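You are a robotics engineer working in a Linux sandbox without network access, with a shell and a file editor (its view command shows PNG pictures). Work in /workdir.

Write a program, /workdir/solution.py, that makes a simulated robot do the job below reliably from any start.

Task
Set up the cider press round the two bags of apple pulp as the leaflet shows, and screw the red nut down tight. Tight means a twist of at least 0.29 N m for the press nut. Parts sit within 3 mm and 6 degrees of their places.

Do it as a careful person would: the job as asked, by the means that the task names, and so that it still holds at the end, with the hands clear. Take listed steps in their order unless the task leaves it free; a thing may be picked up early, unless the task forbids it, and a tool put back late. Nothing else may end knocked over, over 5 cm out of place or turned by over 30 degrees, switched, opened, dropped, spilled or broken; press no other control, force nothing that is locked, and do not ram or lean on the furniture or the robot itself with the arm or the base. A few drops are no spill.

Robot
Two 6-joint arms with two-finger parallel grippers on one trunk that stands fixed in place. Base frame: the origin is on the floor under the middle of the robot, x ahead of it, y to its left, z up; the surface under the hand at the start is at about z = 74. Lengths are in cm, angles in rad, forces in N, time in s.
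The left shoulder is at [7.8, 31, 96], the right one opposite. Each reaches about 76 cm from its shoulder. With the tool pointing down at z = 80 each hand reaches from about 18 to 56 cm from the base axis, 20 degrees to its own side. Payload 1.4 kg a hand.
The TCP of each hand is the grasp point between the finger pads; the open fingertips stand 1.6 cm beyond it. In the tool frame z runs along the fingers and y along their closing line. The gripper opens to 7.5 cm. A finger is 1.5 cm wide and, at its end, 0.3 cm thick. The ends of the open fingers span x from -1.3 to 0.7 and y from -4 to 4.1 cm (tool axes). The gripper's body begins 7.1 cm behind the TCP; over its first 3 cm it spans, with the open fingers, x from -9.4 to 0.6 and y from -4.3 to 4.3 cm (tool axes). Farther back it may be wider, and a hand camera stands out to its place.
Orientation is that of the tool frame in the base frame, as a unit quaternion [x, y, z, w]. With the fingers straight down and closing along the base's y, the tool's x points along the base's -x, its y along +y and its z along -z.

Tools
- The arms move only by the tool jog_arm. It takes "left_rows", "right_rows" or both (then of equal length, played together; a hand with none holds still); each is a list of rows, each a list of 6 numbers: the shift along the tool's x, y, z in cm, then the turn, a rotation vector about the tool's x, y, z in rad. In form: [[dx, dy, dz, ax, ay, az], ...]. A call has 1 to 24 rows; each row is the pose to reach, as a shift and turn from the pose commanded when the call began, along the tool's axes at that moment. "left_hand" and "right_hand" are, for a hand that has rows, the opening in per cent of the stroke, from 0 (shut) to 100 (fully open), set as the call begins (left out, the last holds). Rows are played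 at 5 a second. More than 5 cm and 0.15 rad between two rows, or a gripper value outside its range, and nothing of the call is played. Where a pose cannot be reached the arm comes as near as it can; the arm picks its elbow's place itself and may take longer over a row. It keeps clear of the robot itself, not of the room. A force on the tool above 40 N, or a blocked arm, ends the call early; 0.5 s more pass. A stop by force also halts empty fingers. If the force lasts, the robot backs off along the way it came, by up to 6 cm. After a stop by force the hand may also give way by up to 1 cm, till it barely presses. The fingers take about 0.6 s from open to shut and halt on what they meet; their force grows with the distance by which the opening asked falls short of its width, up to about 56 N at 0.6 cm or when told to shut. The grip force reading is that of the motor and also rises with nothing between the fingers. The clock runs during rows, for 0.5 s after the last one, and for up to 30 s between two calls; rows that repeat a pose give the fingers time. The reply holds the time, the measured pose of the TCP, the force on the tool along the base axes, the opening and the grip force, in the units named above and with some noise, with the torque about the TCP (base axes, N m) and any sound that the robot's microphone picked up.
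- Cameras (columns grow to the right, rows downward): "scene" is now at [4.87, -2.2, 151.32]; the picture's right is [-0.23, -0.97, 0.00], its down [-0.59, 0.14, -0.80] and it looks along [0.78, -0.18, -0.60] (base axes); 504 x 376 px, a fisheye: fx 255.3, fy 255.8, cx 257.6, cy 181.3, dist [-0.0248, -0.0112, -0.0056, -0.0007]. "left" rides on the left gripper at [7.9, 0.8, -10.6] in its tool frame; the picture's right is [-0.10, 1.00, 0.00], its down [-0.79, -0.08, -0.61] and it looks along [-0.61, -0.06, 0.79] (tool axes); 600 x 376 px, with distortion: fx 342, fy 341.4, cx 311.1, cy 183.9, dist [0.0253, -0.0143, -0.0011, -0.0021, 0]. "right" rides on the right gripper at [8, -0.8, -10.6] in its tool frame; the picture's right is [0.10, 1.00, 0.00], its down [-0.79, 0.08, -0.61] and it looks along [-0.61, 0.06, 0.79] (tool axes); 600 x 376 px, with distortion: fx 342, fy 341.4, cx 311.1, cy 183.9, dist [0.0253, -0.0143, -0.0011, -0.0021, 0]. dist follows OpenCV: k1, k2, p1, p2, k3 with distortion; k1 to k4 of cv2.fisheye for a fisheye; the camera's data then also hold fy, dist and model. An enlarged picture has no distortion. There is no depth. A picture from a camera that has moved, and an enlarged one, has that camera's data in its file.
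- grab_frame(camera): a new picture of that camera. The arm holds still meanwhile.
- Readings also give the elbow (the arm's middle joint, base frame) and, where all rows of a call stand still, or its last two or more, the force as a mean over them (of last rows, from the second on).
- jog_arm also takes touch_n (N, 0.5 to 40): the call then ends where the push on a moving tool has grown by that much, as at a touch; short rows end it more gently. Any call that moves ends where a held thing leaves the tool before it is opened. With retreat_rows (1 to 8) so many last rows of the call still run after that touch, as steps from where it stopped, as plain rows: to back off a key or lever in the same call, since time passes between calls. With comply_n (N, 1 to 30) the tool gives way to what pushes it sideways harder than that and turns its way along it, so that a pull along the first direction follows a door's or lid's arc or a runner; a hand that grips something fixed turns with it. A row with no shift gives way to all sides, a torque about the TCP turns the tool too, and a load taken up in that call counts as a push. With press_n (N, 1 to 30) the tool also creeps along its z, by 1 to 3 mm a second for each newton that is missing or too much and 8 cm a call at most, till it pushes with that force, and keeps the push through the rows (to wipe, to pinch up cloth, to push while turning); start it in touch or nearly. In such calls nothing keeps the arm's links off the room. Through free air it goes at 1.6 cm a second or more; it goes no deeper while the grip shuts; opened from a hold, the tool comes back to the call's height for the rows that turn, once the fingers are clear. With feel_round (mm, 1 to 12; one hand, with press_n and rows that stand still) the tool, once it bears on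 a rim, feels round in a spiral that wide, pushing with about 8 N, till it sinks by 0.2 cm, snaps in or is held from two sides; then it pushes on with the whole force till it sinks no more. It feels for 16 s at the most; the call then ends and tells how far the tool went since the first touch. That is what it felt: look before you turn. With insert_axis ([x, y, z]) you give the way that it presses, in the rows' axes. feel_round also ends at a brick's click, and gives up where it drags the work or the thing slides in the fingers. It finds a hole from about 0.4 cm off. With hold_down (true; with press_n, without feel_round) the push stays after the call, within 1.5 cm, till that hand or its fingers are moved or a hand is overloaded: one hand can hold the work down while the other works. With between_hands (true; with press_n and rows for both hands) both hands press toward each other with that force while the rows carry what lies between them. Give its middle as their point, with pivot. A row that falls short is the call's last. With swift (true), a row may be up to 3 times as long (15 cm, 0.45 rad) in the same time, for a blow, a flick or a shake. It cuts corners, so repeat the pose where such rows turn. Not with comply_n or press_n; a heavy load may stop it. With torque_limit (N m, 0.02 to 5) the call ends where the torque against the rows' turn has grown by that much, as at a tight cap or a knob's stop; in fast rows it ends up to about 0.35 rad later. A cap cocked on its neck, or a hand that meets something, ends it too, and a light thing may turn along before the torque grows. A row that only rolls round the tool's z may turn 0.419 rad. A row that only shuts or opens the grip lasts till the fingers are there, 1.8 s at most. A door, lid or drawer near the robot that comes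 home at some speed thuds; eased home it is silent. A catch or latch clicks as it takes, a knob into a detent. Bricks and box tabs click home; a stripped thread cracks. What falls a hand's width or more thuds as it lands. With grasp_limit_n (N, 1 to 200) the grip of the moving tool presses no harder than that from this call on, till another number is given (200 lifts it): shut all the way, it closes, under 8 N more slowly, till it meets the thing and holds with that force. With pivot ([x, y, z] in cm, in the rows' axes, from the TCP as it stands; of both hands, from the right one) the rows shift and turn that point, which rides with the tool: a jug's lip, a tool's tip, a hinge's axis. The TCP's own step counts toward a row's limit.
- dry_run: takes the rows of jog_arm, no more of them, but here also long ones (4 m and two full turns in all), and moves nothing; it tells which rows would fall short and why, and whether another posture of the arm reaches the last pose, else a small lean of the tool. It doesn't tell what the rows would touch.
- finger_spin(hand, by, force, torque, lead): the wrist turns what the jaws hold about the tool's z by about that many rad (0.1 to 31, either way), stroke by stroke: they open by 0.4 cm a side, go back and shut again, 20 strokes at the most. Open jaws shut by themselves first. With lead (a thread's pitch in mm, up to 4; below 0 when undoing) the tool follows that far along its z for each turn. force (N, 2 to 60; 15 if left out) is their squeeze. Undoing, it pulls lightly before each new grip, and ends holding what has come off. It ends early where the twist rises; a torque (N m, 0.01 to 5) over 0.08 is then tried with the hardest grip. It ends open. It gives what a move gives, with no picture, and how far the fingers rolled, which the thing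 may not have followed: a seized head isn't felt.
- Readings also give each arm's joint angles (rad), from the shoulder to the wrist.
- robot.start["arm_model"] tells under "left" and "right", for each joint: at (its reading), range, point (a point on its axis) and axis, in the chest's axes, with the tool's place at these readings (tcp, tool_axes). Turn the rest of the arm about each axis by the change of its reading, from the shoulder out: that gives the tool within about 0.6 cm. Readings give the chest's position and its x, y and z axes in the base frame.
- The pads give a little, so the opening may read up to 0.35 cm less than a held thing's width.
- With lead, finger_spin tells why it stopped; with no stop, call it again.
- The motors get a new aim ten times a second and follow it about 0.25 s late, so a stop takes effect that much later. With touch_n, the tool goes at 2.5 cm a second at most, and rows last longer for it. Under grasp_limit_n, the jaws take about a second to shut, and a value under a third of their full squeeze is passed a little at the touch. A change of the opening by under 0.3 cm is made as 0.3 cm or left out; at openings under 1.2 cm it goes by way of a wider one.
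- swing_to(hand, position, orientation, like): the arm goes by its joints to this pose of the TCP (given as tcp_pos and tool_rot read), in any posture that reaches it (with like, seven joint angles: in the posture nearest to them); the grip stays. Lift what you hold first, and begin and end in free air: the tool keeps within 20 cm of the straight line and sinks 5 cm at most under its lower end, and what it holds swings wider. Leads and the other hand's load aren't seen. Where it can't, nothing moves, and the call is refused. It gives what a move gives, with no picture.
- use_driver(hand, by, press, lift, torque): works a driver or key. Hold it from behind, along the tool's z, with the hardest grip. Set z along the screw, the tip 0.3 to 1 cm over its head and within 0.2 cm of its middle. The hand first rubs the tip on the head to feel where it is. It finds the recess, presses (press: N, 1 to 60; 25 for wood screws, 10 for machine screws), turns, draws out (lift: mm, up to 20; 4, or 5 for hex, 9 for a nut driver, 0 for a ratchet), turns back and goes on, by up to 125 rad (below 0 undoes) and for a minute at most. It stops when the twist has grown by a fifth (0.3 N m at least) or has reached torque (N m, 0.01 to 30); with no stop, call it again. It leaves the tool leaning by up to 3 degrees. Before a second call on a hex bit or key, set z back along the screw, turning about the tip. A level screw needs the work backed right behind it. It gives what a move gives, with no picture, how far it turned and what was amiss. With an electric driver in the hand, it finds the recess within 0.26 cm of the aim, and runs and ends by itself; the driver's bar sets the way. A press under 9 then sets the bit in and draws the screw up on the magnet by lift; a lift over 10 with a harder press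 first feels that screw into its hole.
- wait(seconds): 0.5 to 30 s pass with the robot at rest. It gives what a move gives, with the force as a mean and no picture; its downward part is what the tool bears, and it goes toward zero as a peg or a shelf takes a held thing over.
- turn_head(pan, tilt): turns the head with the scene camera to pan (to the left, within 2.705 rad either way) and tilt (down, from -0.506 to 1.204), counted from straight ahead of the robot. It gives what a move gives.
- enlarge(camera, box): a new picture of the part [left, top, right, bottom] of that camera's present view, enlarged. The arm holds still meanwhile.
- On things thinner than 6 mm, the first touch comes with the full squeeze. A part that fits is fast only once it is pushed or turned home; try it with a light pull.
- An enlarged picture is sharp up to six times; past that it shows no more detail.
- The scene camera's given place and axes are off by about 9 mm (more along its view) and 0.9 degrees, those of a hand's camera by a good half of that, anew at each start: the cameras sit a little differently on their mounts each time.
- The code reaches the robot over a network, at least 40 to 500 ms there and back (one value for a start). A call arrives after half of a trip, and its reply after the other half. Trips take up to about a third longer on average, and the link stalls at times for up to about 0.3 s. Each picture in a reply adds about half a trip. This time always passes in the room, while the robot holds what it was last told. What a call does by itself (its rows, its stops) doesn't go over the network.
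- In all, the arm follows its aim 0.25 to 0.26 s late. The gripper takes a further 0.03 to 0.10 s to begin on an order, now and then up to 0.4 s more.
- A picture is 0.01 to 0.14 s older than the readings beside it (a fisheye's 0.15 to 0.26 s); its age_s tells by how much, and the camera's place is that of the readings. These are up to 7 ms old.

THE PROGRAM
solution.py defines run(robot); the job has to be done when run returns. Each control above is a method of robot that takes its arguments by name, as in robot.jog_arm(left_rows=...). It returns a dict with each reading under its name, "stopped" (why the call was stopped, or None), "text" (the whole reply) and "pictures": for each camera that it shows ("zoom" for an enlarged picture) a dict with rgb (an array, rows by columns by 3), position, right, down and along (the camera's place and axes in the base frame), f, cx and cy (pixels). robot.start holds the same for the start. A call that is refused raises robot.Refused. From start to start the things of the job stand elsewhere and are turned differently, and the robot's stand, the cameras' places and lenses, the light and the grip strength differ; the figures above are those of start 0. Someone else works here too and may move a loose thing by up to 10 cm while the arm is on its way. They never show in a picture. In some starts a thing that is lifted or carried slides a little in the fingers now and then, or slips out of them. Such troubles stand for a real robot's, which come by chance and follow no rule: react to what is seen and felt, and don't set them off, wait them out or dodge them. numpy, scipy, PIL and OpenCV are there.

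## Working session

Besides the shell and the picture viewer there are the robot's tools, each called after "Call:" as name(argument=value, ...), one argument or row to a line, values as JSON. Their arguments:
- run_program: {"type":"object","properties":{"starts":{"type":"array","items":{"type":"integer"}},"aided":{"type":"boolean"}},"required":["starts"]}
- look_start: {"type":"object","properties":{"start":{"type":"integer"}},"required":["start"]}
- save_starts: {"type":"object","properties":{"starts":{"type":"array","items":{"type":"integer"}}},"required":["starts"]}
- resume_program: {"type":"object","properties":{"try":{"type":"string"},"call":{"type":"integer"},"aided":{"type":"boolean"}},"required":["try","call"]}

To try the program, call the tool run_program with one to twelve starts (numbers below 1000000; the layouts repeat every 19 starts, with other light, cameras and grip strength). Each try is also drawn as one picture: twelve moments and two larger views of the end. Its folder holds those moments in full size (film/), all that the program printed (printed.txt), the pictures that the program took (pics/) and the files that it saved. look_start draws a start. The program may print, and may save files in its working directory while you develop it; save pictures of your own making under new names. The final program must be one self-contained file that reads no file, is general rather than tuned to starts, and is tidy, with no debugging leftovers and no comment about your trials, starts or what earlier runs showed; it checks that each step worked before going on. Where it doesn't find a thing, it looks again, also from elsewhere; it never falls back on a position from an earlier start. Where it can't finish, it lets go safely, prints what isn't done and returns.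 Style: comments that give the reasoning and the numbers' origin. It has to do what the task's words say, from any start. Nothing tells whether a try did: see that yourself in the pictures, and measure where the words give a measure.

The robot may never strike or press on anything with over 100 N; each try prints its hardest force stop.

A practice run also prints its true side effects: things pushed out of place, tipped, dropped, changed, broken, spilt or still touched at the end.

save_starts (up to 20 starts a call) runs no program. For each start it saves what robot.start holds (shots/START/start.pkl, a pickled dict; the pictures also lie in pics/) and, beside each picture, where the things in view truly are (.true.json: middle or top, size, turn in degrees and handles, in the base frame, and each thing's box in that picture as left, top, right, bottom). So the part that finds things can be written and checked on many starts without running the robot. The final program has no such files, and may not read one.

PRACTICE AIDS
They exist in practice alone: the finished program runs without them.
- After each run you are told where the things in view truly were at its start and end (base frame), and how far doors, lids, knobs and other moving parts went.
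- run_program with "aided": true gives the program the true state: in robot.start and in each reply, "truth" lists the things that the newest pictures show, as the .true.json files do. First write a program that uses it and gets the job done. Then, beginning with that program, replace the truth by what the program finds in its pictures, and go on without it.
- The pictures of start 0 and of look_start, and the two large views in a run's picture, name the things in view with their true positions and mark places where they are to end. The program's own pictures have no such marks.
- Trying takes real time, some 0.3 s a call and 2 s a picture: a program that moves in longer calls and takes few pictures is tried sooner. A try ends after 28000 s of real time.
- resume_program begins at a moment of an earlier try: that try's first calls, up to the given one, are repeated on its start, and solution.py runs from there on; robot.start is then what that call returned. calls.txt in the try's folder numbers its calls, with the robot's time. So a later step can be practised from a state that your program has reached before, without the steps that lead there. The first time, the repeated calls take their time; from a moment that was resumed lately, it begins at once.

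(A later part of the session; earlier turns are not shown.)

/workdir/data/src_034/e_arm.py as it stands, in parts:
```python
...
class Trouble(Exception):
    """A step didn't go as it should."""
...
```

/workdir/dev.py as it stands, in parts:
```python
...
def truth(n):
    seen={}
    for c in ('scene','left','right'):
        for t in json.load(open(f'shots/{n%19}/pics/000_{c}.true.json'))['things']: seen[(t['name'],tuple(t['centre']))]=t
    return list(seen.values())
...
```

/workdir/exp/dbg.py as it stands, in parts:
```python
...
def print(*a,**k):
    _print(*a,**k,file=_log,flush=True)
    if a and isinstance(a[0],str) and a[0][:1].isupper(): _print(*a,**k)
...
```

View /workdir/runs/034_start108/L037.jpg

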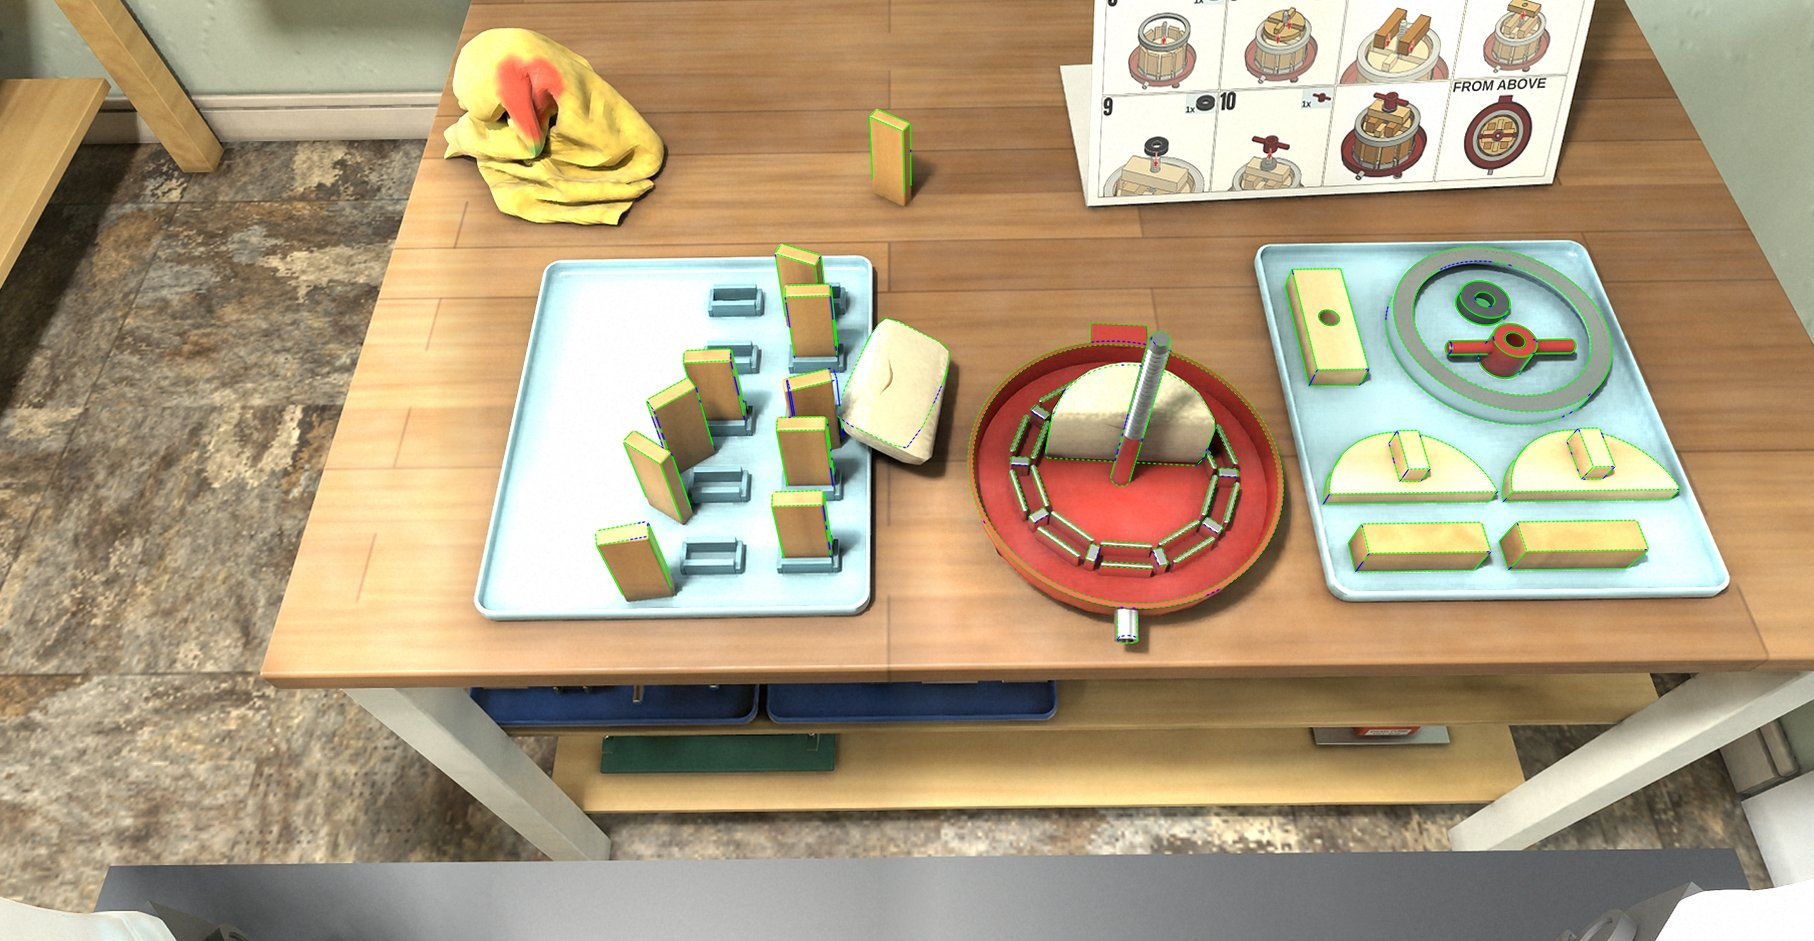

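View /workdir/runs/034_start108/L033.jpg

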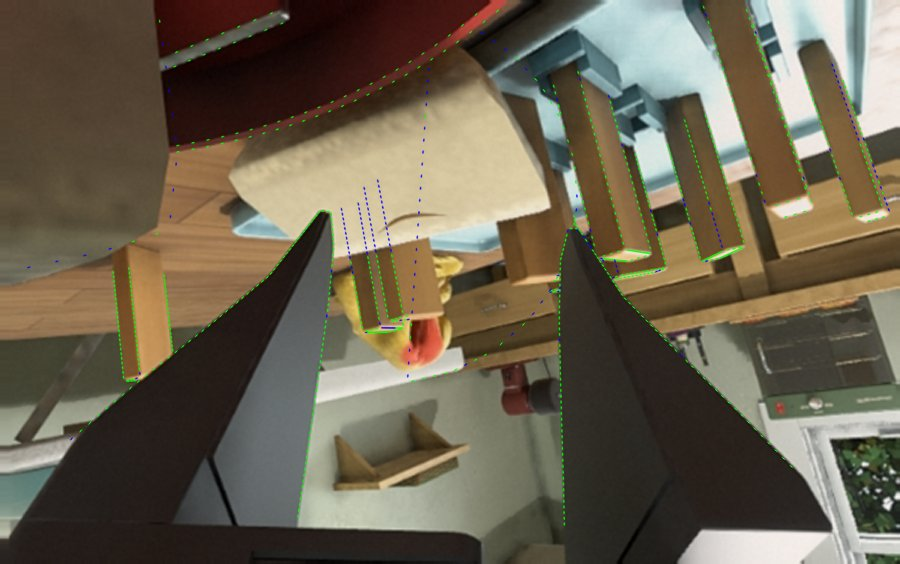

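View /workdir/runs/034_start108/L011.jpg

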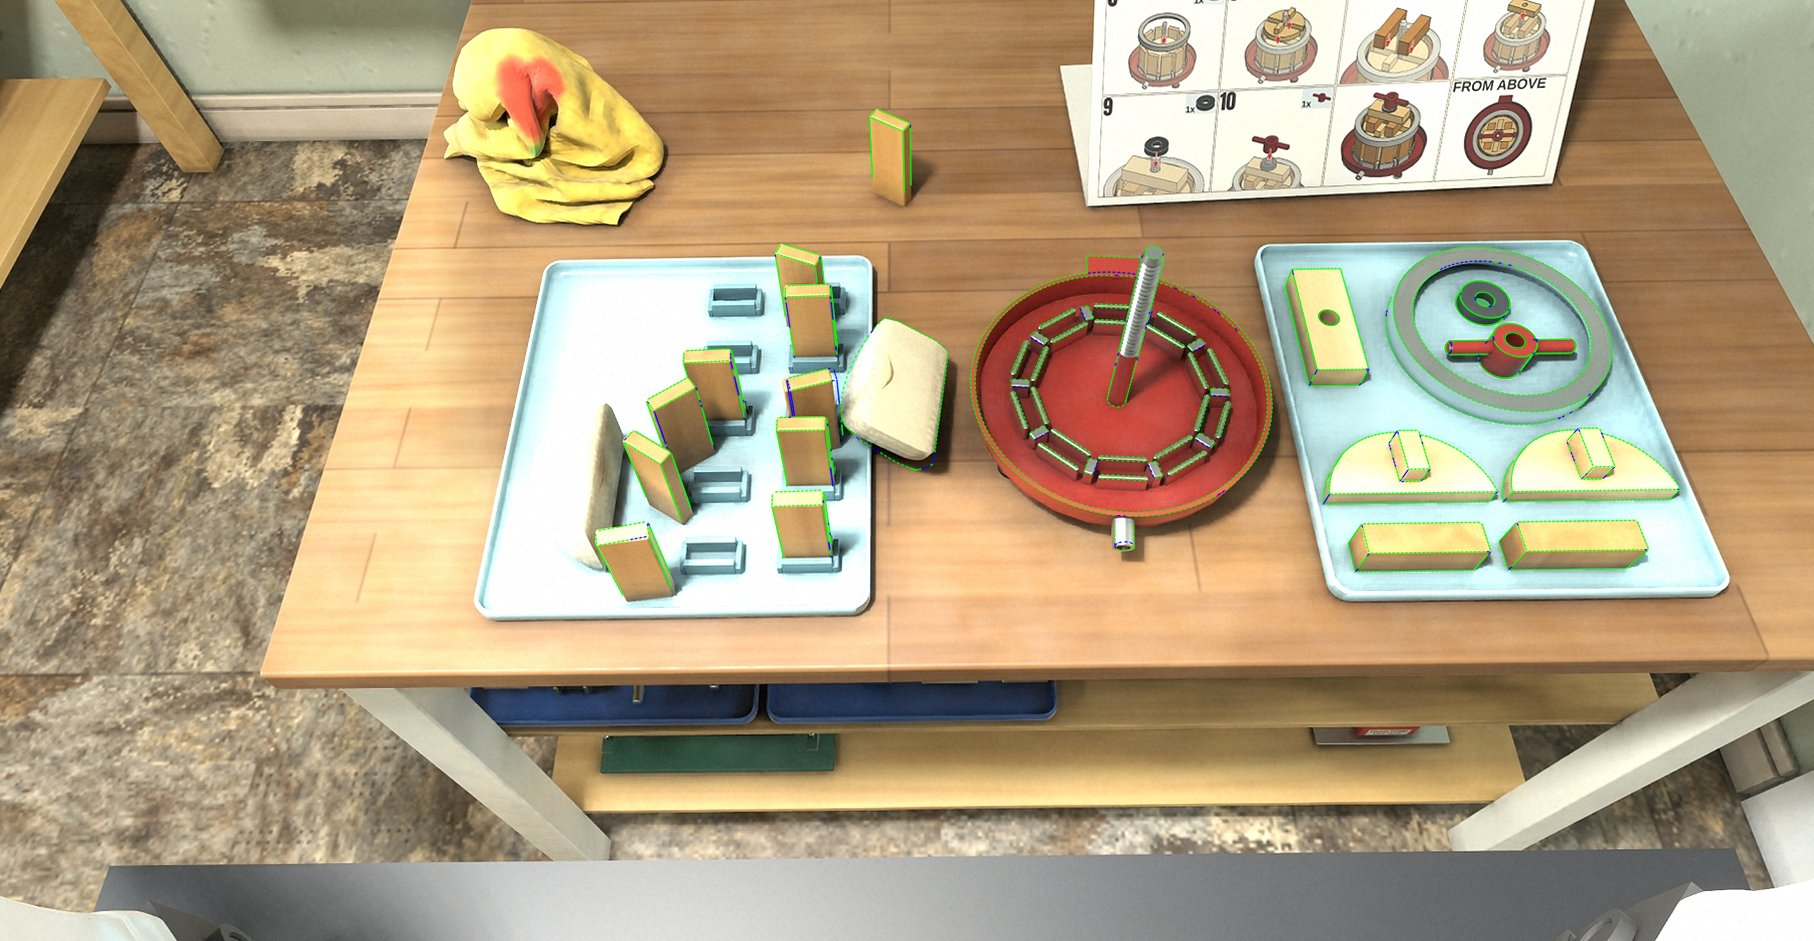

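```bash
cd /workdir && cat src/d_survey.py
```

```text
# --------------------------------------------------------------------------
# Finding the things on the table
# --------------------------------------------------------------------------

def fisheye_box(picture, low, high):
    """The box in a fisheye picture whose enlargement shows these tangents of the viewing angles."""
    ab = np.dstack(np.meshgrid(*np.linspace(low, high, 5).T))
    r = np.maximum(np.linalg.norm(ab, axis=-1, keepdims=True), 1e-9)
    bent = np.arctan(r) * np.polyval(np.r_[picture["dist"][::-1], 1], np.arctan(r) ** 2)
    uv = ab * bent / r * [picture["f"], picture["fy"]] + [picture["cx"], picture["cy"]]
    box = [uv[:, 0, 0].max(), uv[0, :, 1].max(), uv[:, -1, 0].min(), uv[-1, :, 1].min()]
    return np.clip(np.rint(box), 0, picture["rgb"].shape[1::-1] * 2).astype(int).tolist()


def stitch(tiles, low, high, f=1120.0):
    """One picture from several enlargements; they share their axes, so each is only scaled and shifted."""
    size = tuple(np.rint(f * np.subtract(high, low)).astype(int))
    centre = -f * np.array(low)
    total = np.zeros(size[::-1] + (4,), np.float32)
    for tile in tiles:
        scale = f / tile["f"]
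        M = np.c_[scale * np.eye(2), centre - scale * np.array([tile["cx"], tile["cy"]])]
        # Weights that fade towards each tile's border leave no seams.
        fade = np.outer(*(np.minimum(np.arange(n) + 1, n - np.arange(n)) for n in tile["rgb"].shape[:2]))
        weight = cv2.warpAffine(fade.astype(np.float32), M, size)[..., None] + 1e-6
        rgb = cv2.warpAffine(tile["rgb"], M, size, flags=cv2.INTER_CUBIC, borderMode=cv2.BORDER_REPLICATE)
        total += weight * np.dstack([rgb, np.ones_like(weight)])
    rgb = np.rint(total[..., :3] / total[..., 3:]).astype(np.uint8)
    return dict(tiles[0], rgb=rgb, f=f, fy=f, cx=centre[0], cy=centre[1])


SURE = 0.6      # a quality that chance fits to clutter or to the leaflet's drawings don't reach
LIKELY = 0.44   # and one that they seldom do
WORK_AREA = np.array([[16.0, -62.0], [86.0, 62.0]])     # as much of the table as the arms can reach


def scan(view, kind, attitudes, area, level, most, play=0.22):
    """Slides a part's outline over a level in each attitude; returns the poses that fit best, to within `play` cm."""
    step, cells = 1.45 * play, 44               # in patches, over each of which the same edges of the part show
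    patches = np.ceil((area[1] - area[0]) / (step * cells)).astype(int)
    offsets = (np.indices((cells, cells)).reshape(2, -1).T - (cells - 1) / 2) * step
    camera, colour = view.camera.world, view.colours[kind.colour]
    moved = (offsets @ camera[:2, :3]).astype(np.float32)
    node, peaks = Node(np.eye(4), kind=kind), []
    for i, j in np.ndindex(*patches):
        middle = area[0] + (np.array([i, j]) * cells + (cells - 1) / 2) * step
        within = (middle + offsets < area[1]).all(1)
        best, best_attitude = np.zeros(cells * cells), np.zeros(cells * cells, int)
        for k, attitude in enumerate(attitudes):
            node.T = shift(*middle, level) @ attitude
            centres = view.in_picture(apply(inv(camera), node.T[None, :3, 3]).astype(np.float32) + moved)
            alive = np.flatnonzero(within & view.inside(centres) & (colour[view.pixel(centres)] | kind.hollow))
            if not len(alive):
                continue
            outline = Outline(view, node, [node], clip=False)
            order = np.random.default_rng(0).permutation(len(outline.index))[:80]
            points = apply(inv(camera), outline.points[order]).astype(np.float32)
            slack = np.float32(play * view.f[0] / max(points[:, 2].mean(), 5))
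            score, excused = np.zeros(cells * cells), crowded(outline, slack)[order]
            for first, last in ((0, 7), (7, 20), (20, 80)):     # most places are given up early
                normals = outline.normals[order[first:last]].astype(np.float32)
                uv = view.in_picture(points[first:last] + moved[alive, None])
                near = 1 / (1 + (view.edge_distance(uv, normals) / slack) ** 2)
                if first:
                    near *= plain(view, uv, normals, slack, colour, excused[first:last])
                score[alive] += near.sum(1) / len(order)
                alive = alive[score[alive] * len(order) > 0.27 * last]
            best_attitude[score > best] = k
            best = np.maximum(best, score)
        highest = cv2.dilate(best.reshape(cells, cells), np.ones((5, 5))).ravel()
        peaks += [(best[cell], shift(*middle + offsets[cell], level) @ attitudes[best_attitude[cell]])
                  for cell in np.flatnonzero((best == highest) & (best > 0.25))]
    return [T for _, T in sorted(peaks, key=lambda peak: -peak[0])[:most]]


def crowded(outline, slack):
    """Which samples have another edge of their own part close inside them."""
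    inner = outline.uv - 2.2 * slack * outline.normals
    offsets = outline.uv[None] - inner[:, None]
    beside = np.abs(dot(offsets, outline.normals[:, None])) < 1.5 * slack
    alike = np.abs(outline.normals @ outline.normals.T) > 0.9
    return (beside & alike & (np.linalg.norm(offsets, axis=-1) < 3 * slack)).any(1)


def plain(view, uv, normals, slack, colour, excused):
    """Just inside a true outline lies the part's colour, and no second edge; in clutter, edges are everywhere."""
    inner = uv - 2.2 * slack * normals
    clear = np.clip(view.edge_distance(inner, normals) / (1.5 * slack), 0.85 * excused, 1)
    return (0.3 + 0.7 * colour[view.pixel(inner)]) * (0.2 + 0.8 * clear)


def quality(outline, claimed=None):
    """How well a part explains the picture, from 0 to 1; edges claimed by other parts don't count."""
    view, normals = outline.view, outline.normals
    colour = view.colours[outline.body.kind.colour]
    weights = outline.found() * plain(view, outline.uv, normals, 2.2, colour, crowded(outline, 2.2))
    if claimed is not None:
        weights *= claimed.ravel()[view.pixel(outline.uv)] == 0
    # Shares are taken in the best and the worst direction, so that long parallel edges alone don't pass.
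    # The few extra samples in the divisor count against a part of which little shows.
    worst, best = np.sort(np.linalg.eigvals(np.linalg.solve(
        normals.T @ normals + 3 * np.eye(2), normals.T @ (normals * weights[:, None]))).real)
    fit = 0.7 * worst + 0.3 * best
    return fit * distinctness(outline) if fit > 0.3 else 0.7 * fit


def distinctness(outline):
    """A part differs from what is behind it, unlike a plank; and its faces are blank, unlike the leaflet."""
    view, uv, normals = outline.view, outline.uv, outline.normals
    step = np.linalg.norm(sample(view.channels, uv + 3.5 * normals) - sample(view.channels, uv - 3.5 * normals), axis=1)
    contrast = np.minimum(step, 1)[outline.silhouette].sum() / max(outline.silhouette.sum(), 1)
    inner = uv[::2, None] + np.linspace(0.2, 0.8, 4)[:, None] * (np.roll(uv, len(uv) // 3, 0) - uv)[::2, None]
    inner = inner.reshape(-1, 2)
    inner = inner[np.linalg.norm(inner[:, None] - uv, axis=-1).min(1) > 4]
    inner = inner[view.first_hit(view.rays(inner), outline.blockers)[1] == outline.blockers.index(outline.body)]
    marked = view.ridge.ravel()[view.pixel(inner[:, None] + np.indices((3, 3)).reshape(2, -1).T - 1)].any(1)
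    return contrast * (1 - 2 * np.clip(marked.sum() / (len(marked) + 5) - 0.1, 0, 0.4))


def claim(outline, claimed):
    for uv, normal in zip(*(a[outline.found()] for a in (outline.uv, outline.normals))):
        ends = np.rint(uv + np.outer([-2.5, 2.5], normal[::-1] * [1, -1])).astype(int)
        cv2.line(claimed, ends[0], ends[1], 1, 3)


def overlap(a, b):
    """How deep two parts reach into each other."""
    T = inv(a.world) @ b.world
    if np.linalg.norm(T[:3, 3]) > a.shape.reach + b.shape.reach:
        return 0.0
    # Points drawn in by a fifth also tell when two outlines coincide.
    return -min(one.shape.distance(apply(X, other.kind.points * scale)).min()
                for one, other, X in ((a, b, T), (b, a, inv(T)))
                for scale in ((1,) if other.kind.hollow else (1, 0.8, 0.3)))


def settle(view, node, others, prior):
    """Fits a part to a view, with the others in the way; returns its outline."""
    mean = node.T
    search([Outline(view, node, others + [node])], node, prior, tries=300)
    outline = Outline(view, node, others + [node])
    refine([outline], {node: prior}, {node: mean}, (2.0, 1.5, 1.0))
    return outline


def best_turn(view, node, others, prior, turns):
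    """A narrow part looks much alike over a range of turns: tries these (degrees), and keeps the closest fit."""
    fits, start = [], node.T
    for turn in rad(turns):
        node.T = pose(rot(turn) @ start[:3, :3], start[:3, 3])
        outline = settle(view, node, others, prior)
        if len(outline.index):
            offset, weight = outline.match(1.0)
            fits.append((((weight > 0) / (1 + (offset / 0.7) ** 2) - 0.45).sum(), node.T))
    node.T = max(fits, key=lambda fit: fit[0])[1] if fits else start
    return Outline(view, node, others + [node])


def level_under(view, node, others):
    """The level of a tray or of the table, by the colour of the ground round a part's foot; in doubt, between them."""
    points, eye = apply(node.T, node.kind.points), view.camera.world[:3, 3]
    foot = points[points[:, 2] < points[:, 2].min() + 0.4]
    ground = foot + 0.7 * unit((foot - node.T[:3, 3]) * [1, 1, 0])
    ground = ground[view.first_hit(ground - eye, others + [node])[0] > 0.995]
    wood = view.colours["wood"][view.pixel(view.project(ground))]
    return np.interp(wood.sum() / (len(wood) + 1), (0.15, 0.6), (TRAY, TABLE))


def land(view, node, level, supports=()):
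    """Slides a part along its line of sight, to the nearest pose in which the level or one of the supports bears it."""
    sight = unit(node.T[:3, 3] - view.camera.world[:3, 3])
    points = apply(node.T, node.kind.points)
    slides = (points[:, 2].min() - level) / max(-sight[2], 0.2) - np.arange(0, 22 if supports else 0.1, 0.2)
    points = (points + slides[:, None, None] * sight).reshape(-1, 3)
    free = np.ones(len(slides), bool)
    for body in supports:
        if np.linalg.norm(np.cross(body.world[:3, 3] - node.T[:3, 3], sight)) < body.shape.reach + node.shape.reach:
            free &= body.shape.distance(apply(inv(body.world), points), 0.1).reshape(len(slides), -1).min(1) > -0.2
    slide = min(slides[free & ~np.r_[False, free[:-1]]], key=abs, default=0.0)
    node.T = shift(*slide * sight) @ node.T


class Finder:
    """Looks in a view for the parts that aren't among the known bodies, of which the pan is the first.

    phantoms: poses at which a hand has looked for a part in vain.
    fallen: whether lying and leaning parts count too, and those that have come to lie on the press.
    """

    def __init__(self, view, known, phantoms, area, fallen=False):
        self.view, self.known, self.phantoms, self.fallen = view, list(known), phantoms, fallen
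        self.claimed = np.zeros(view.size[::-1], np.uint8)
        for body in known:
            claim(Outline(view, body, known), self.claimed)
        self.turns = 13 * (np.indices((3, 3, 3)).reshape(3, -1).T - 1) if fallen \
            else np.outer([0, -12, 12, -25, 25, -40, 40], EZ)
        self.trials, unclaimed = [], view.without(self.claimed)
        for kind in filter(self.missing, KINDS):
            groups = [(kind.all_round([rest]), 24 + 3 * self.missing(kind), 0.22)
                      for rest in kind.rests[:None if fallen else 1]]
            if fallen:      # the leanings are tried coarsely, so the right one may be far down the list
                groups.append((kind.all_round(kind.leanings, 12), 250, 0.3))
            for attitudes, most, play in groups:
                guesses = scan(unclaimed, kind, attitudes, area, TRAY, most, play)
                if fallen:
                    guesses += scan(unclaimed, kind, attitudes, known[0].T[:2, 3] + [[-9.5], [9.5]], TABLE + 9, 12, play)
                for T in guesses:
                    self.try_out(Node(T, kind=kind))

    def try_out(self, node):
        view, known = self.view, self.known
        if self.fallen:
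            land(view, node, level_under(view, node, known), known)
        self.judge(settle(view, node, known, self.prior(node)))
        if (self.fallen or node.kind is STAVE) and 0.25 < node.quality < 0.7:
            self.judge(best_turn(view, node, known, self.prior(node), self.turns))
        if self.fallen:
            land(view, node, level_under(view, node, known), known)
        if node.quality > 0.2 and all(overlap(node, body) < 0.3 for body in known):
            self.trials.append(node)

    def missing(self, kind):
        return kind.count - sum(body.kind is kind for body in self.known)

    def judge(self, outline):
        node = outline.body
        node.quality = quality(outline, self.claimed)
        for T in self.phantoms:
            distance, angle = gap(node.T @ node.kind.alike, T)
            node.quality *= 0.8 if distance[0] < 1.5 and angle.min() < rad(10) else 1

    def prior(self, node):
        lean = 7 if self.fallen else 0
        return spread((0.3, 0.3, 0), (lean, lean, 6), node.T)

    def accept(self, least, plausible=lambda node: True):
        """Takes the trials that are good enough, the best first."""
        view, found = self.view, []
        trials = list(filter(plausible, self.trials))
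        while trials and max(node.quality for node in trials) > least:
            best = max(trials, key=lambda node: node.quality)
            found.append(best)
            self.known.append(best)
            claim(Outline(view, best, self.known), self.claimed)
            trials = [node for node in trials if self.missing(node.kind) and overlap(node, best) < 0.3]
            for node in trials:     # those near it are judged anew, as it may hide some of them
                if gap(node.T, best.T)[0] < 12:
                    outline = Outline(view, node, self.known + [node])
                    refine([outline], {node: self.prior(node)}, windows=(1.5, 1.0))
                    self.judge(outline)
        self.trials = trials
        for node in found:
            others = [body for body in self.known if body is not node]
            if self.fallen or node.kind is STAVE:
                best_turn(view, node, others, self.prior(node), self.turns)
            land(view, node, level_under(view, node, others), others * self.fallen)
            # One view tells the distance only by what the part stands on; a fallen one may lie on a rim or a holder.
            sight = node.T[:3, :3].T @ unit(node.T[:3, 3] - view.camera.world[:3, 3])
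            lean, depth = (5, 0.8) if self.fallen else (0.3, 0.2)
            node.doubt = np.c_[spread((0.15, 0.15, 0.05), (lean, lean, 4), node.T), depth * np.r_[sight, 0, 0, 0]]
        return found


def face_pan(view, pan, others):
    """The ten slots look alike, so only the tab and the spout tell which way the pan faces."""
    start, counts = pan.T, []
    for T in ring(36):
        pan.T = start @ T
        outline = Outline(view, pan, list(others) + [pan])
        counts.append((outline.found() & (np.abs(PAN.shape.edges[outline.index, 1]) > 11.4)).sum())
    counts[0] += 3      # a draw leaves it as it was
    pan.T = start @ ring(36)[np.argmax(counts)]


def find_pan(view, pan, others, level_camera):
    """Moves the pan, with what is in it, to the largest red patch; tells whether its outline fits there."""
    red = view.colours["red"].reshape(view.size[::-1]).astype(np.uint8)
    count, labels, stats, _ = cv2.connectedComponentsWithStats(cv2.morphologyEx(red, cv2.MORPH_CLOSE, np.ones((15, 15))))
    if count < 2:
        return False
    uv = np.argwhere(labels == 1 + stats[1:, cv2.CC_STAT_AREA].argmax())[::7, ::-1]
    ground = view.on_level(uv.astype(float), TABLE + 4.5)[:, :2]
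    middle = (ground.min(0) + ground.max(0)) / 2
    poses = scan(view, PAN, PAN.all_round([(np.eye(4), 36)]), middle + [[-7], [7]], TABLE, 1)
    if not poses:
        return False
    pan.T = poses[0]
    bodies = list(others) + [pan]
    # With the camera not yet levelled, the pan seems tilted, and nearer or farther than it is.
    sight = pan.T[:3, :3].T @ unit(pan.T[:3, 3] - view.camera.world[:3, 3])
    loose = np.c_[spread((0.3, 0.3, 0), (1, 1, 3)), 1.5 * np.r_[sight, 0, 0, 0]]
    prior = loose if level_camera else spread((0.3, 0.3, 0), (0, 0, 3))
    fits = []
    for turn in rad([0, -12, 12]):
        pan.T = poses[0] @ flat(yaw=turn)
        for scale in (1, 0.3):
            search([Outline(view, pan, bodies)], pan, scale * prior)
        outline = Outline(view, pan, bodies)
        refine([outline], {pan: prior})
        fits.append((agreement([outline])[0], pan.T))
    pan.T = max(fits, key=lambda fit: fit[0])[1]
    face_pan(view, pan, others)
    outline = Outline(view, pan, bodies)
    refine([outline], {pan: prior})
    if agreement([outline])[0] < 0.55:
        return False
    if level_camera:
        eye = view.camera.T[:3, 3]
        upright = pose(rot(np.cross(pan.T[:3, 2], EZ)))
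        C = shift(*eye) @ upright @ shift(*-eye)
        C = shift(z=TABLE - (C @ pan.T)[2, 3]) @ C
        view.camera.T, pan.T = C @ view.camera.T, C @ pan.T
    return True


def find_fence(view, pan, things):
    """The foot of what stands behind the work, the leaflet above all, as a row of posts.

    It is whatever isn't wood and hangs together with the picture's upper edge.
    """
    other = (~view.colours["wood"]).reshape(view.size[::-1]).astype(np.uint8)
    other = cv2.morphologyEx(other, cv2.MORPH_CLOSE, np.ones((5, 5)))
    other[int(view.project(pan.T[None, :3, 3])[0, 1]):] = 0      # what is nearer than the pan doesn't count
    for thing in [pan] + things:    # the parts and the tray round them are no part of it
        for uv in view.project(apply(thing.world, thing.kind.points[::5])):
            cv2.circle(other, np.rint(uv).astype(int), 45, 0, -1)
    labels = cv2.connectedComponents(cv2.morphologyEx(other, cv2.MORPH_OPEN, np.ones((13, 13))))[1]
    uv = np.argwhere(np.isin(labels, labels[0]) & (labels > 0))[::3, ::-1]
    feet, fence = view.on_level(uv.astype(float), TABLE), Shape()
    ys = np.arange(-75, 30, 3.0)
    xs = [feet[np.abs(feet[:, 1] - y) < 1.5, 0].min(initial=95) for y in ys]
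    for x, y in zip(grey_opening(xs, 4), ys):       # brown drawings on the leaflet would leave notches
        fence.box((x, y - 1.5, TABLE), (x + 40, y + 1.5, TABLE + 8), edges=None)
        fence.box((x + 1.5, y - 1.5, TABLE), (x + 40, y + 1.5, TABLE + 27), edges=None)    # it leans back
    return Node(np.eye(4), shape=fence.finish(200))


def find_sill(view):
    """The edge of the robot's own plate, which hides the nearest strip: the lowest line right across the panorama."""
    x = np.linspace(-0.6, 0.6, 120)
    lines = np.array(list(itertools.product(np.arange(0.42, 0.28, -0.001), np.arange(-0.05, 0.05, 0.002))))
    uv = np.stack(np.broadcast_arrays(x, lines[:, :1] + lines[:, 1:] * x), -1) * view.f + view.centre
    across = (view.edge_distance(uv, np.array([0.0, 1.0])) < 1.6).mean(1) > 0.7
    return lines[across.argmax()] - [0.002, 0] if across.any() else Node.sill


def table_edge(view, pan, farthest):
    """The x of the table's front edge: the first line nearer than `farthest` that crosses the lane between the trays."""
    xs, ys = np.arange(farthest, farthest - 9, -0.1), pan.T[1, 3] + np.arange(-10, 10, 0.2)
    uv = view.project(np.stack(np.broadcast_arrays(xs[:, None], ys, TABLE), -1))
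    lines = (view.edge_distance(uv, np.array([0.0, 1.0])) < 2.5).mean(1) > 0.7
    return xs[lines.argmax()] if lines.any() else farthest - 2


class Ground:
    """Where the table or a tray is bare, within an area that is known to be table."""

    CELL = 0.5

    def __init__(self, view, bodies, area):
        self.low = area[0]
        self.cells = np.dstack(np.meshgrid(*(np.arange(a, b, self.CELL) for a, b in area.T), indexing="ij"))
        wood = cv2.medianBlur(view.colours["table"].reshape(view.size[::-1]).astype(np.uint8), 7).ravel() > 0
        # A tray's floor is plain; its rim and its holders show edges.
        smooth = cv2.dilate(view.ridge.astype(np.uint8), np.ones((7, 7))).ravel() == 0
        # The rim may show no edge but its outer one, which is seen up to 2 cm farther out than it is.
        smooth &= cv2.dilate(wood.astype(np.uint8).reshape(view.size[::-1]), np.ones((41, 41))).ravel() == 0
        self.bare = {}
        for level, mask in ((TRAY, smooth & ~view.colours["wood"]), (TABLE, wood)):
            points = self.points(level)
            uv = view.project(points)
            seen = view.inside(uv) & (view.first_hit(points - view.camera.world[:3, 3], bodies)[1] < 0)
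            self.bare[level] = seen & mask[view.pixel(uv)]

    def points(self, level):
        return np.dstack([self.cells, np.full(self.cells.shape[:2], level)]).reshape(-1, 3)

    def spots(self, thing, rest, period):
        """The poses in which a thing would stand on bare ground with 0.6 cm to spare."""
        foot = apply(rest, thing.kind.points)[:, :2]
        foot = np.r_[foot[ConvexHull(foot).vertices], foot[::5] * 0.6, foot[::9]]
        xy = self.cells[::2, ::2].reshape(-1, 2)
        # The ground that it covers now is bare too once it is lifted, unless it stands in a holder.
        own = thing.shape.distance(apply(inv(thing.world), self.points(TRAY + 1))) < 0.9
        own &= thing.parent is None and not thing.kind.sunk
        found = []
        for level, bare in self.bare.items():
            bare = (bare | (own & (level == TRAY))).reshape(self.cells.shape[:2])
            room = cv2.distanceTransform(np.pad(bare, 1).astype(np.uint8), cv2.DIST_L2, 5) * self.CELL
            for yaw in rad(np.arange(0, period, 15)):
                index = np.rint((xy[:, None] + foot @ rot(yaw * EZ)[:2, :2].T - self.low) / self.CELL).astype(int) + 1
                index = index.clip(0, np.array(room.shape) - 1)
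                fits = xy[room[index[..., 0], index[..., 1]].min(1) > 0.6 + self.CELL / 2]
                found.append(pose(rot(yaw * EZ), np.c_[fits, np.full(len(fits), level)]) @ rest)
        return np.concatenate(found)
```

```bash
cd /workdir && python3 - <<'E'
import json
L=[json.loads(l) for l in open('runs/034_start108/truth.txt')]
last=None
for c,th in L:
    b=[(t['name'],[round(x,1) for x in t['centre']],t.get('yaw'),t.get('tilt')) for t in th if 'bag' in t['name']]
    if b!=last and b: print(c,b)
    last=b
print([t for t in L[-1][1] if 'bag' in t['name']])
print([(t['name'],t['centre'],t['tilt']) for t in L[-1][1] if 'stave' in t['name']])
E
```

```text
1 [('pulp bag', [59.4, 24.8, 77.6], 0.0, 0), ('pulp bag', [44.4, 24.7, 77.6], 0.0, 0)]
52 [('pulp bag', [59.4, 24.8, 77.7], 0.0, 0), ('pulp bag', [44.4, 24.7, 77.6], 0.0, 0)]
53 [('pulp bag', [58.0, 25.0, 78.0], 0.0, 4), ('pulp bag', [44.4, 24.7, 77.6], 0.0, 0)]
54 [('pulp bag', [57.3, 25.1, 78.2], 0.0, 6), ('pulp bag', [44.4, 24.7, 77.6], 0.0, 0)]
55 [('pulp bag', [57.2, 25.2, 89.6], 0.0, 7), ('pulp bag', [44.4, 24.7, 77.6], 0.0, 0)]
56 [('pulp bag', [51.5, 1.7, 77.4], -10.0, 60), ('pulp bag', [44.4, 24.7, 77.6], 0.0, 0)]
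57 [('pulp bag', [51.8, 1.6, 77.4], -8.0, 61), ('pulp bag', [44.4, 24.7, 77.6], 0.0, 0)]
107 [('pulp bag', [51.6, 1.7, 77.4], -10.0, 61), ('pulp bag', [44.4, 24.8, 77.6], 0.0, 0)]
108 [('pulp bag', [51.6, 1.7, 77.4], -10.0, 61), ('pulp bag', [43.2, 25.0, 79.1], 0.0, 3)]
109 [('pulp bag', [51.6, 1.7, 77.4], -10.0, 61), ('pulp bag', [42.4, 25.1, 85.6], 0.0, 5)]
110 [('pulp bag', [51.6, 1.7, 77.4], -10.0, 61), ('pulp bag', [42.6, 25.1, 94.5], 0.0, 5)]
111 [('pulp bag', [51.6, 1.7, 77.4], -10.0, 61), ('pulp bag', [37.3, -1.6, 87.4], -75.0, 3)]
112 [('pulp bag', [51.6, 1.7, 77.4], -10.0, 61), ('pulp bag', [37.3, -1.8, 78.8], -76.0, 2)]
113 [('pulp bag', [51.6, 1.7, 77.4], -10.0, 61), ('pulp bag', [37.3, -2.1, 78.8], -76.0, 2)]
114 [('pulp bag', [51.6, 1.7, 77.4], -10.0, 61), ('pulp bag', [37.6, -2.4, 79.5], -76.0, 1)]
117 [('pulp bag', [51.6, 1.7, 77.4], -10.0, 61), ('pulp bag', [37.7, -2.7, 78.9], -76.0, 1)]
118 [('pulp bag', [51.6, 1.7, 77.4], -10.0, 61), ('pulp bag', [37.5, -2.6, 78.2], -76.0, 1)]
122 [('pulp bag', [51.6, 1.7, 77.4], -10.0, 61), ('pulp bag', [37.5, -2.6, 78.1], -76.0, 1)]
123 [('pulp bag', [51.6, 1.7, 77.4], -10.0, 61), ('pulp bag', [37.5, -2.5, 78.1], -76.0, 1)]
124 [('pulp bag', [51.6, 1.7, 77.4], -10.0, 61), ('pulp bag', [37.7, -2.7, 78.2], -76.0, 1)]
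126 [('pulp bag', [51.6, 1.7, 77.4], -10.0, 61), ('pulp bag', [37.4, -2.4, 77.9], -76.0, 0)]
127 [('pulp bag', [51.6, 1.7, 77.4], -10.0, 61), ('pulp bag', [37.4, -2.5, 78.0], -76.0, 1)]
128 [('pulp bag', [51.6, 1.7, 77.4], -10.0, 61), ('pulp bag', [37.4, -2.5, 78.0], -76.0, 0)]
129 [('pulp bag', [51.6, 1.7, 77.4], -10.0, 61), ('pulp bag', [37.5, -2.5, 78.1], -76.0, 1)]
130 [('pulp bag', [51.6, 1.7, 77.4], -10.0, 61), ('pulp bag', [37.6, -2.7, 78.1], -76.0, 1)]
131 [('pulp bag', [51.6, 1.7, 77.4], -10.0, 61), ('pulp bag', [37.7, -2.7, 78.1], -76.0, 1)]
132 [('pulp bag', [51.6, 1.7, 77.4], -10.0, 61), ('pulp bag', [37.7, -2.7, 77.8], -76.0, 1)]
133 [('pulp bag', [51.6, 1.7, 77.4], -10.0, 61), ('pulp bag', [37.6, -2.7, 77.5], -76.0, 1)]
134 [('pulp bag', [51.6, 1.7, 77.4], -10.0, 61), ('pulp bag', [37.5, -2.6, 77.3], -76.0, 1)]
135 [('pulp bag', [51.6, 1.7, 77.4], -10.0, 61), ('pulp bag', [37.5, -2.5, 77.4], -76.0, 1)]
137 [('pulp bag', [51.6, 1.7, 77.4], -10.0, 61), ('pulp bag', [37.4, -2.4, 77.4], -76.0, 1)]
138 [('pulp bag', [51.6, 1.7, 77.4], -10.0, 61), ('pulp bag', [37.4, -2.4, 77.2], -76.0, 0)]
157 [('pulp bag', [51.6, 1.7, 77.4], -10.0, 61), ('pulp bag', [37.4, -2.4, 77.3], -76.0, 0)]
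158 [('pulp bag', [51.6, 1.7, 77.4], -10.0, 61), ('pulp bag', [36.8, -3.1, 78.6], -76.0, 3)]
159 [('pulp bag', [51.6, 1.7, 77.4], -10.0, 61), ('pulp bag', [36.5, -3.8, 78.4], -76.0, 5)]
160 [('pulp bag', [51.6, 1.7, 77.4], -10.0, 61), ('pulp bag', [39.0, -9.5, 88.7], -80.0, 16)]
161 [('pulp bag', [51.6, 1.7, 77.4], -10.0, 61), ('pulp bag', [39.8, -15.5, 86.2], -57.0, 16)]
162 [('pulp bag', [51.6, 1.7, 77.4], -10.0, 61), ('pulp bag', [52.6, -25.7, 92.9], -104.0, 7)]
163 [('pulp bag', [51.6, 1.7, 77.4], -10.0, 61), ('pulp bag', [55.9, -16.6, 83.0], -91.0, 3)]
164 [('pulp bag', [51.6, 1.7, 77.4], -10.0, 61), ('pulp bag', [56.4, -16.0, 83.3], -91.0, 1)]
165 [('pulp bag', [51.6, 1.7, 77.4], -10.0, 61), ('pulp bag', [56.6, -15.8, 84.3], -91.0, 1)]
168 [('pulp bag', [51.6, 1.7, 77.4], -10.0, 61), ('pulp bag', [55.1, -15.8, 82.6], -94.0, 1)]
171 [('pulp bag', [51.6, 1.7, 77.4], -10.0, 61), ('pulp bag', [55.2, -15.7, 82.7], -95.0, 1)]
173 [('pulp bag', [51.6, 1.7, 77.4], -10.0, 61), ('pulp bag', [55.1, -15.7, 82.7], -95.0, 1)]
174 [('pulp bag', [51.6, 1.7, 77.4], -10.0, 61), ('pulp bag', [55.2, -15.7, 82.7], -95.0, 1)]
175 [('pulp bag', [51.6, 1.7, 77.4], -10.0, 61), ('pulp bag', [55.2, -15.7, 82.4], -95.0, 1)]
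176 [('pulp bag', [51.6, 1.7, 77.4], -10.0, 61), ('pulp bag', [55.1, -15.7, 82.1], -95.0, 1)]
177 [('pulp bag', [51.6, 1.7, 77.4], -10.0, 61), ('pulp bag', [55.2, -15.7, 82.1], -95.0, 1)]
178 [('pulp bag', [51.6, 1.7, 77.4], -10.0, 61), ('pulp bag', [55.3, -15.7, 82.1], -95.0, 2)]
179 [('pulp bag', [51.6, 1.7, 77.4], -10.0, 61), ('pulp bag', [55.3, -15.7, 81.8], -95.0, 2)]
180 [('pulp bag', [51.6, 1.7, 77.4], -10.0, 61), ('pulp bag', [55.2, -15.7, 81.5], -95.0, 1)]
181 [('pulp bag', [51.6, 1.7, 77.4], -10.0, 61), ('pulp bag', [55.0, -15.7, 81.1], -95.0, 1)]
182 [('pulp bag', [51.6, 1.7, 77.4], -10.0, 61), ('pulp bag', [55.0, -15.7, 81.0], -95.0, 1)]
183 [('pulp bag', [51.6, 1.7, 77.4], -10.0, 61), ('pulp bag', [55.2, -15.7, 81.2], -95.0, 2)]
184 [('pulp bag', [51.6, 1.7, 77.4], -10.0, 61), ('pulp bag', [55.3, -15.7, 80.9], -94.0, 1)]
187 [('pulp bag', [51.6, 1.7, 77.4], -10.0, 61), ('pulp bag', [55.3, -15.8, 80.9], -94.0, 1)]
188 [('pulp bag', [51.6, 1.7, 77.4], -10.0, 61), ('pulp bag', [55.1, -15.9, 80.7], -94.0, 1)]
189 [('pulp bag', [51.6, 1.7, 77.4], -10.0, 61), ('pulp bag', [55.1, -15.9, 80.6], -94.0, 1)]
190 [('pulp bag', [51.6, 1.7, 77.4], -10.0, 61), ('pulp bag', [55.3, -15.9, 80.8], -94.0, 1)]
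192 [('pulp bag', [51.6, 1.7, 77.4], -10.0, 61), ('pulp bag', [55.1, -15.9, 80.6], -94.0, 0)]
194 [('pulp bag', [51.6, 1.7, 77.4], -10.0, 61), ('pulp bag', [55.2, -15.9, 80.7], -94.0, 0)]
195 [('pulp bag', [51.6, 1.7, 77.4], -10.0, 61), ('pulp bag', [55.2, -15.9, 80.8], -94.0, 0)]
196 [('pulp bag', [51.6, 1.7, 77.4], -10.0, 61), ('pulp bag', [55.2, -15.9, 80.6], -94.0, 0)]
222 [('pulp bag', [51.6, 1.7, 77.4], -10.0, 61), ('pulp bag', [53.5, -15.7, 80.6], -94.0, 0)]
223 [('pulp bag', [51.6, 1.7, 77.4], -10.0, 61), ('pulp bag', [51.7, -15.5, 80.6], -94.0, 0)]
224 [('pulp bag', [51.6, 1.7, 77.4], -10.0, 61), ('pulp bag', [49.8, -15.4, 80.6], -94.0, 0)]
225 [('pulp bag', [51.6, 1.7, 77.4], -10.0, 61), ('pulp bag', [48.3, -15.4, 80.6], -93.0, 0)]
[{'name': 'pulp bag', 'centre': [51.6, 1.7, 77.4], 'size': [11.4, 4.8, 6.5], 'yaw': -10.0, 'tilt': 61, 'foot_top_z': [73.2, 81.7]}, {'name': 'pulp bag', 'centre': [48.3, -15.4, 80.6], 'size': [11.4, 4.8, 6.5], 'yaw': -93.0, 'tilt': 0, 'foot_top_z': [77.3, 83.8]}]
[('oak stave', [44.2, 18.3, 78.9], 0), ('oak stave', [48.6, 17.1, 78.9], 0), ('oak stave', [51.9, 14.8, 78.9], 0), ('oak stave', [37.4, 19.1, 78.9], 0), ('oak stave', [76.8, 1.7, 78.5], 0), ('oak stave', [39.9, 7.8, 78.9], 0), ('oak stave', [45.9, 7.8, 78.9], 0), ('oak stave', [49.6, 7.5, 78.9], 0), ('oak stave', [57.9, 7.8, 78.9], 0), ('oak stave', [61.5, 8.7, 78.9], 0)]
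```

```bash
cd /workdir && python3 - <<'E'
import cv2,numpy as np
ims=[cv2.resize(cv2.imread('runs/034_start108/L%03d.jpg'%k),(900,564)) for k in (12,13,14,18)]
cv2.imwrite('pics/m.jpg',np.vstack([np.hstack(ims[:2]),np.hstack(ims[2:])]))
E
```

```text
(no output)
```

View /workdir/pics/m.jpg

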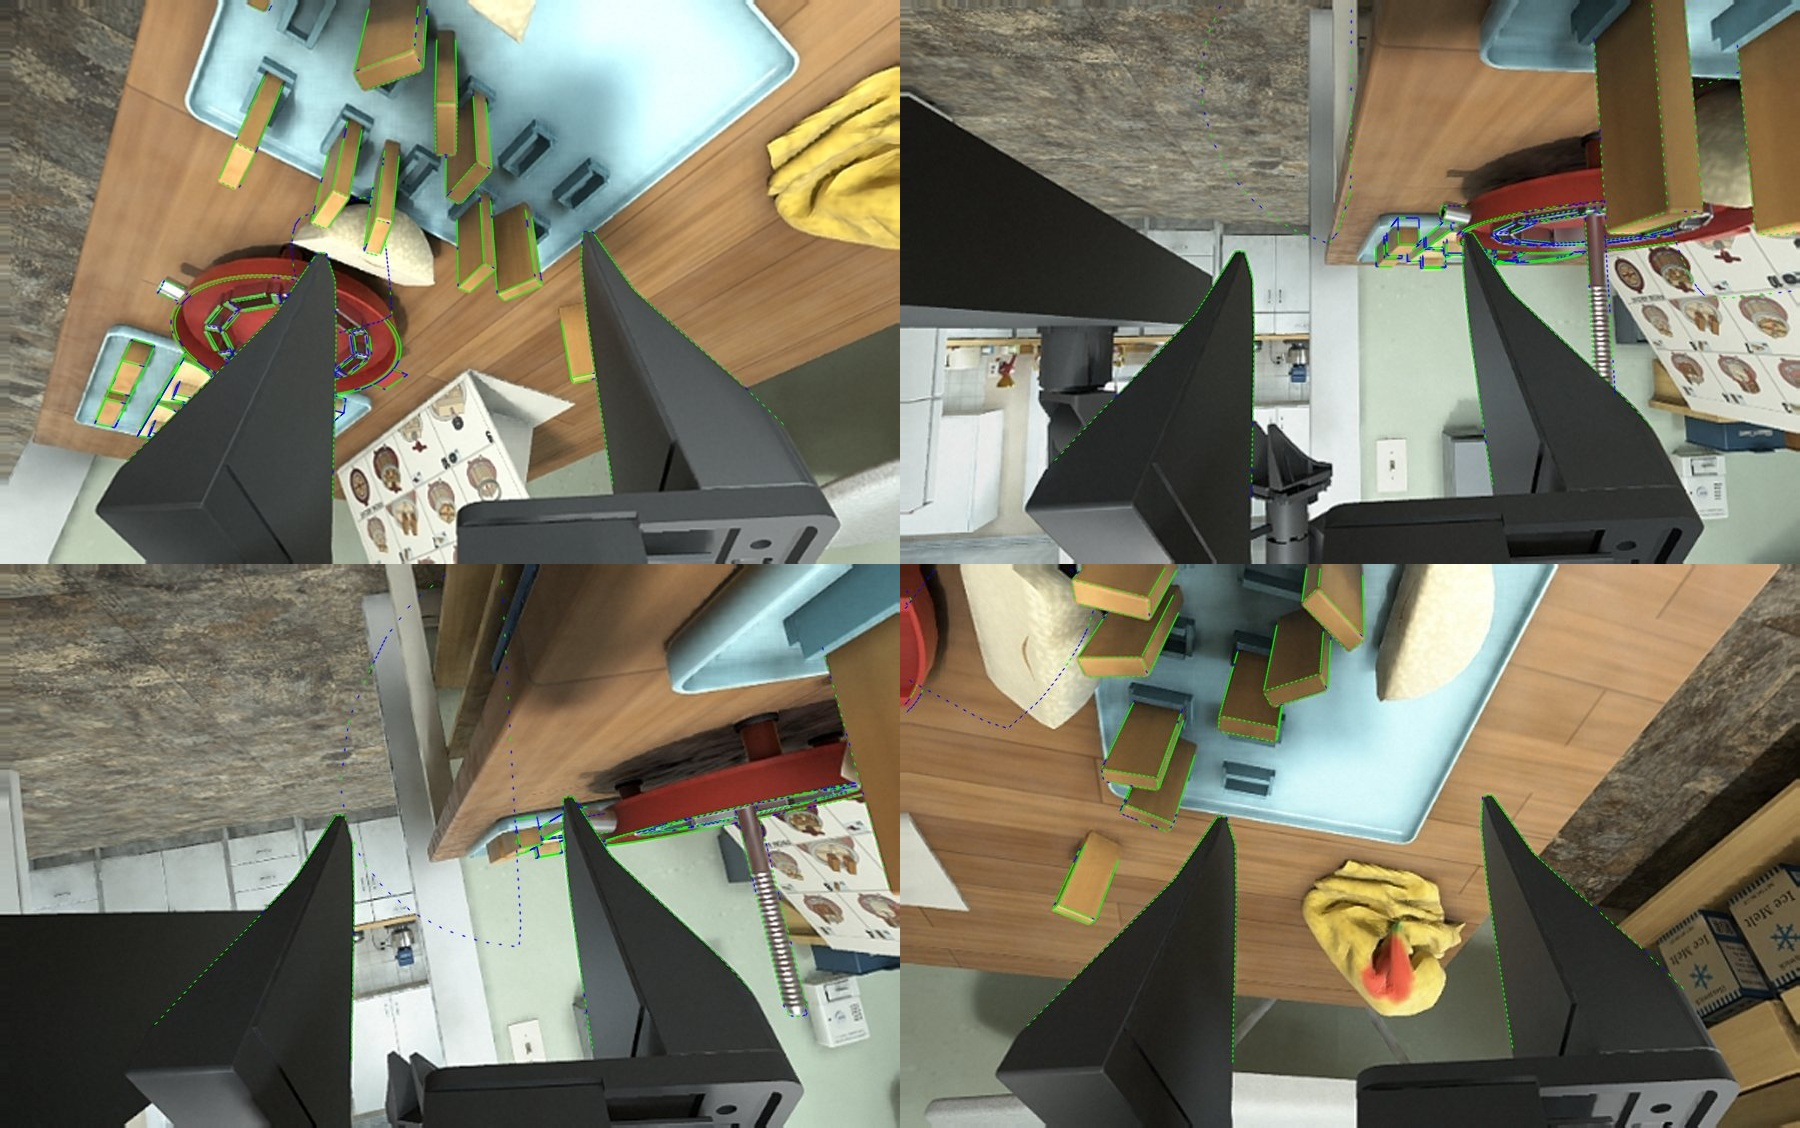

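```bash
cd /workdir && for d in runs/*; do f=$d/log.txt; [ -f $f ] || continue; n=$(grep -c "^Trouble.*left the tool" $f); k=$(grep -B14 "^Trouble.*left the tool" $f | grep -E "^plan|^Trouble.*left" | awk '/^plan/{k=$2} /^Trouble/{printf "%s@%s ", k, $9}'); p=$(grep -c "^plan" $f); g=$(grep -E "^Giving up" $f | cut -c1-70); echo "$(basename $d) picks=$p slips=$n $k $g"; done; ls runs | wc -l
```

```text
020_start1 picks=2 slips=0  
020_start12 picks=8 slips=0  
020_start6 picks=11 slips=0  
024_start12 picks=23 slips=0  
024_start17 picks=25 slips=0  
024_start6 picks=10 slips=1 bag@row  
025_start40 picks=19 slips=0  
025_start42 picks=23 slips=0  
025_start44 picks=25 slips=0  
025_start46 picks=24 slips=0  
025_start47 picks=24 slips=0  
025_start49 picks=16 slips=0  
025_start54 picks=23 slips=0  
025_start55 picks=23 slips=0  
028_start57 picks=0 slips=0  
028_start58 picks=25 slips=0  
028_start6 picks=29 slips=3 bag@row block@row drilled@row  
028_start60 picks=31 slips=0  
028_start62 picks=26 slips=0  
028_start64 picks=27 slips=0  
028_start67 picks=11 slips=0  
028_start68 picks=28 slips=0  
028_start70 picks=14 slips=0  Giving up: no hand can bring a stave to its place
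028_start71 picks=25 slips=0  
028_start72 picks=21 slips=0  Giving up: a block is missing
028_start75 picks=1 slips=0  
029_start6 picks=23 slips=0  
029_start76 picks=32 slips=0  
029_start79 picks=29 slips=0  
029_start86 picks=26 slips=0  
029_start87 picks=29 slips=0  
029_start89 picks=21 slips=0  Giving up: no hand can bring a stave to its place
029_start91 picks=26 slips=1 hoop@row  Giving up: no hand can bring a half board to its place
029_start94 picks=20 slips=0  Giving up: no hand can bring a block to its place
034_start100 picks=23 slips=0  
034_start102 picks=26 slips=0  
034_start108 picks=5 slips=1 bag@row  Giving up: no hand can bring a bag to its place
034_start110 picks=33 slips=0  
034_start113 picks=31 slips=0  
034_start96 picks=27 slips=0  
034_start97 picks=24 slips=0  
034_start99 picks=27 slips=0  
94
```

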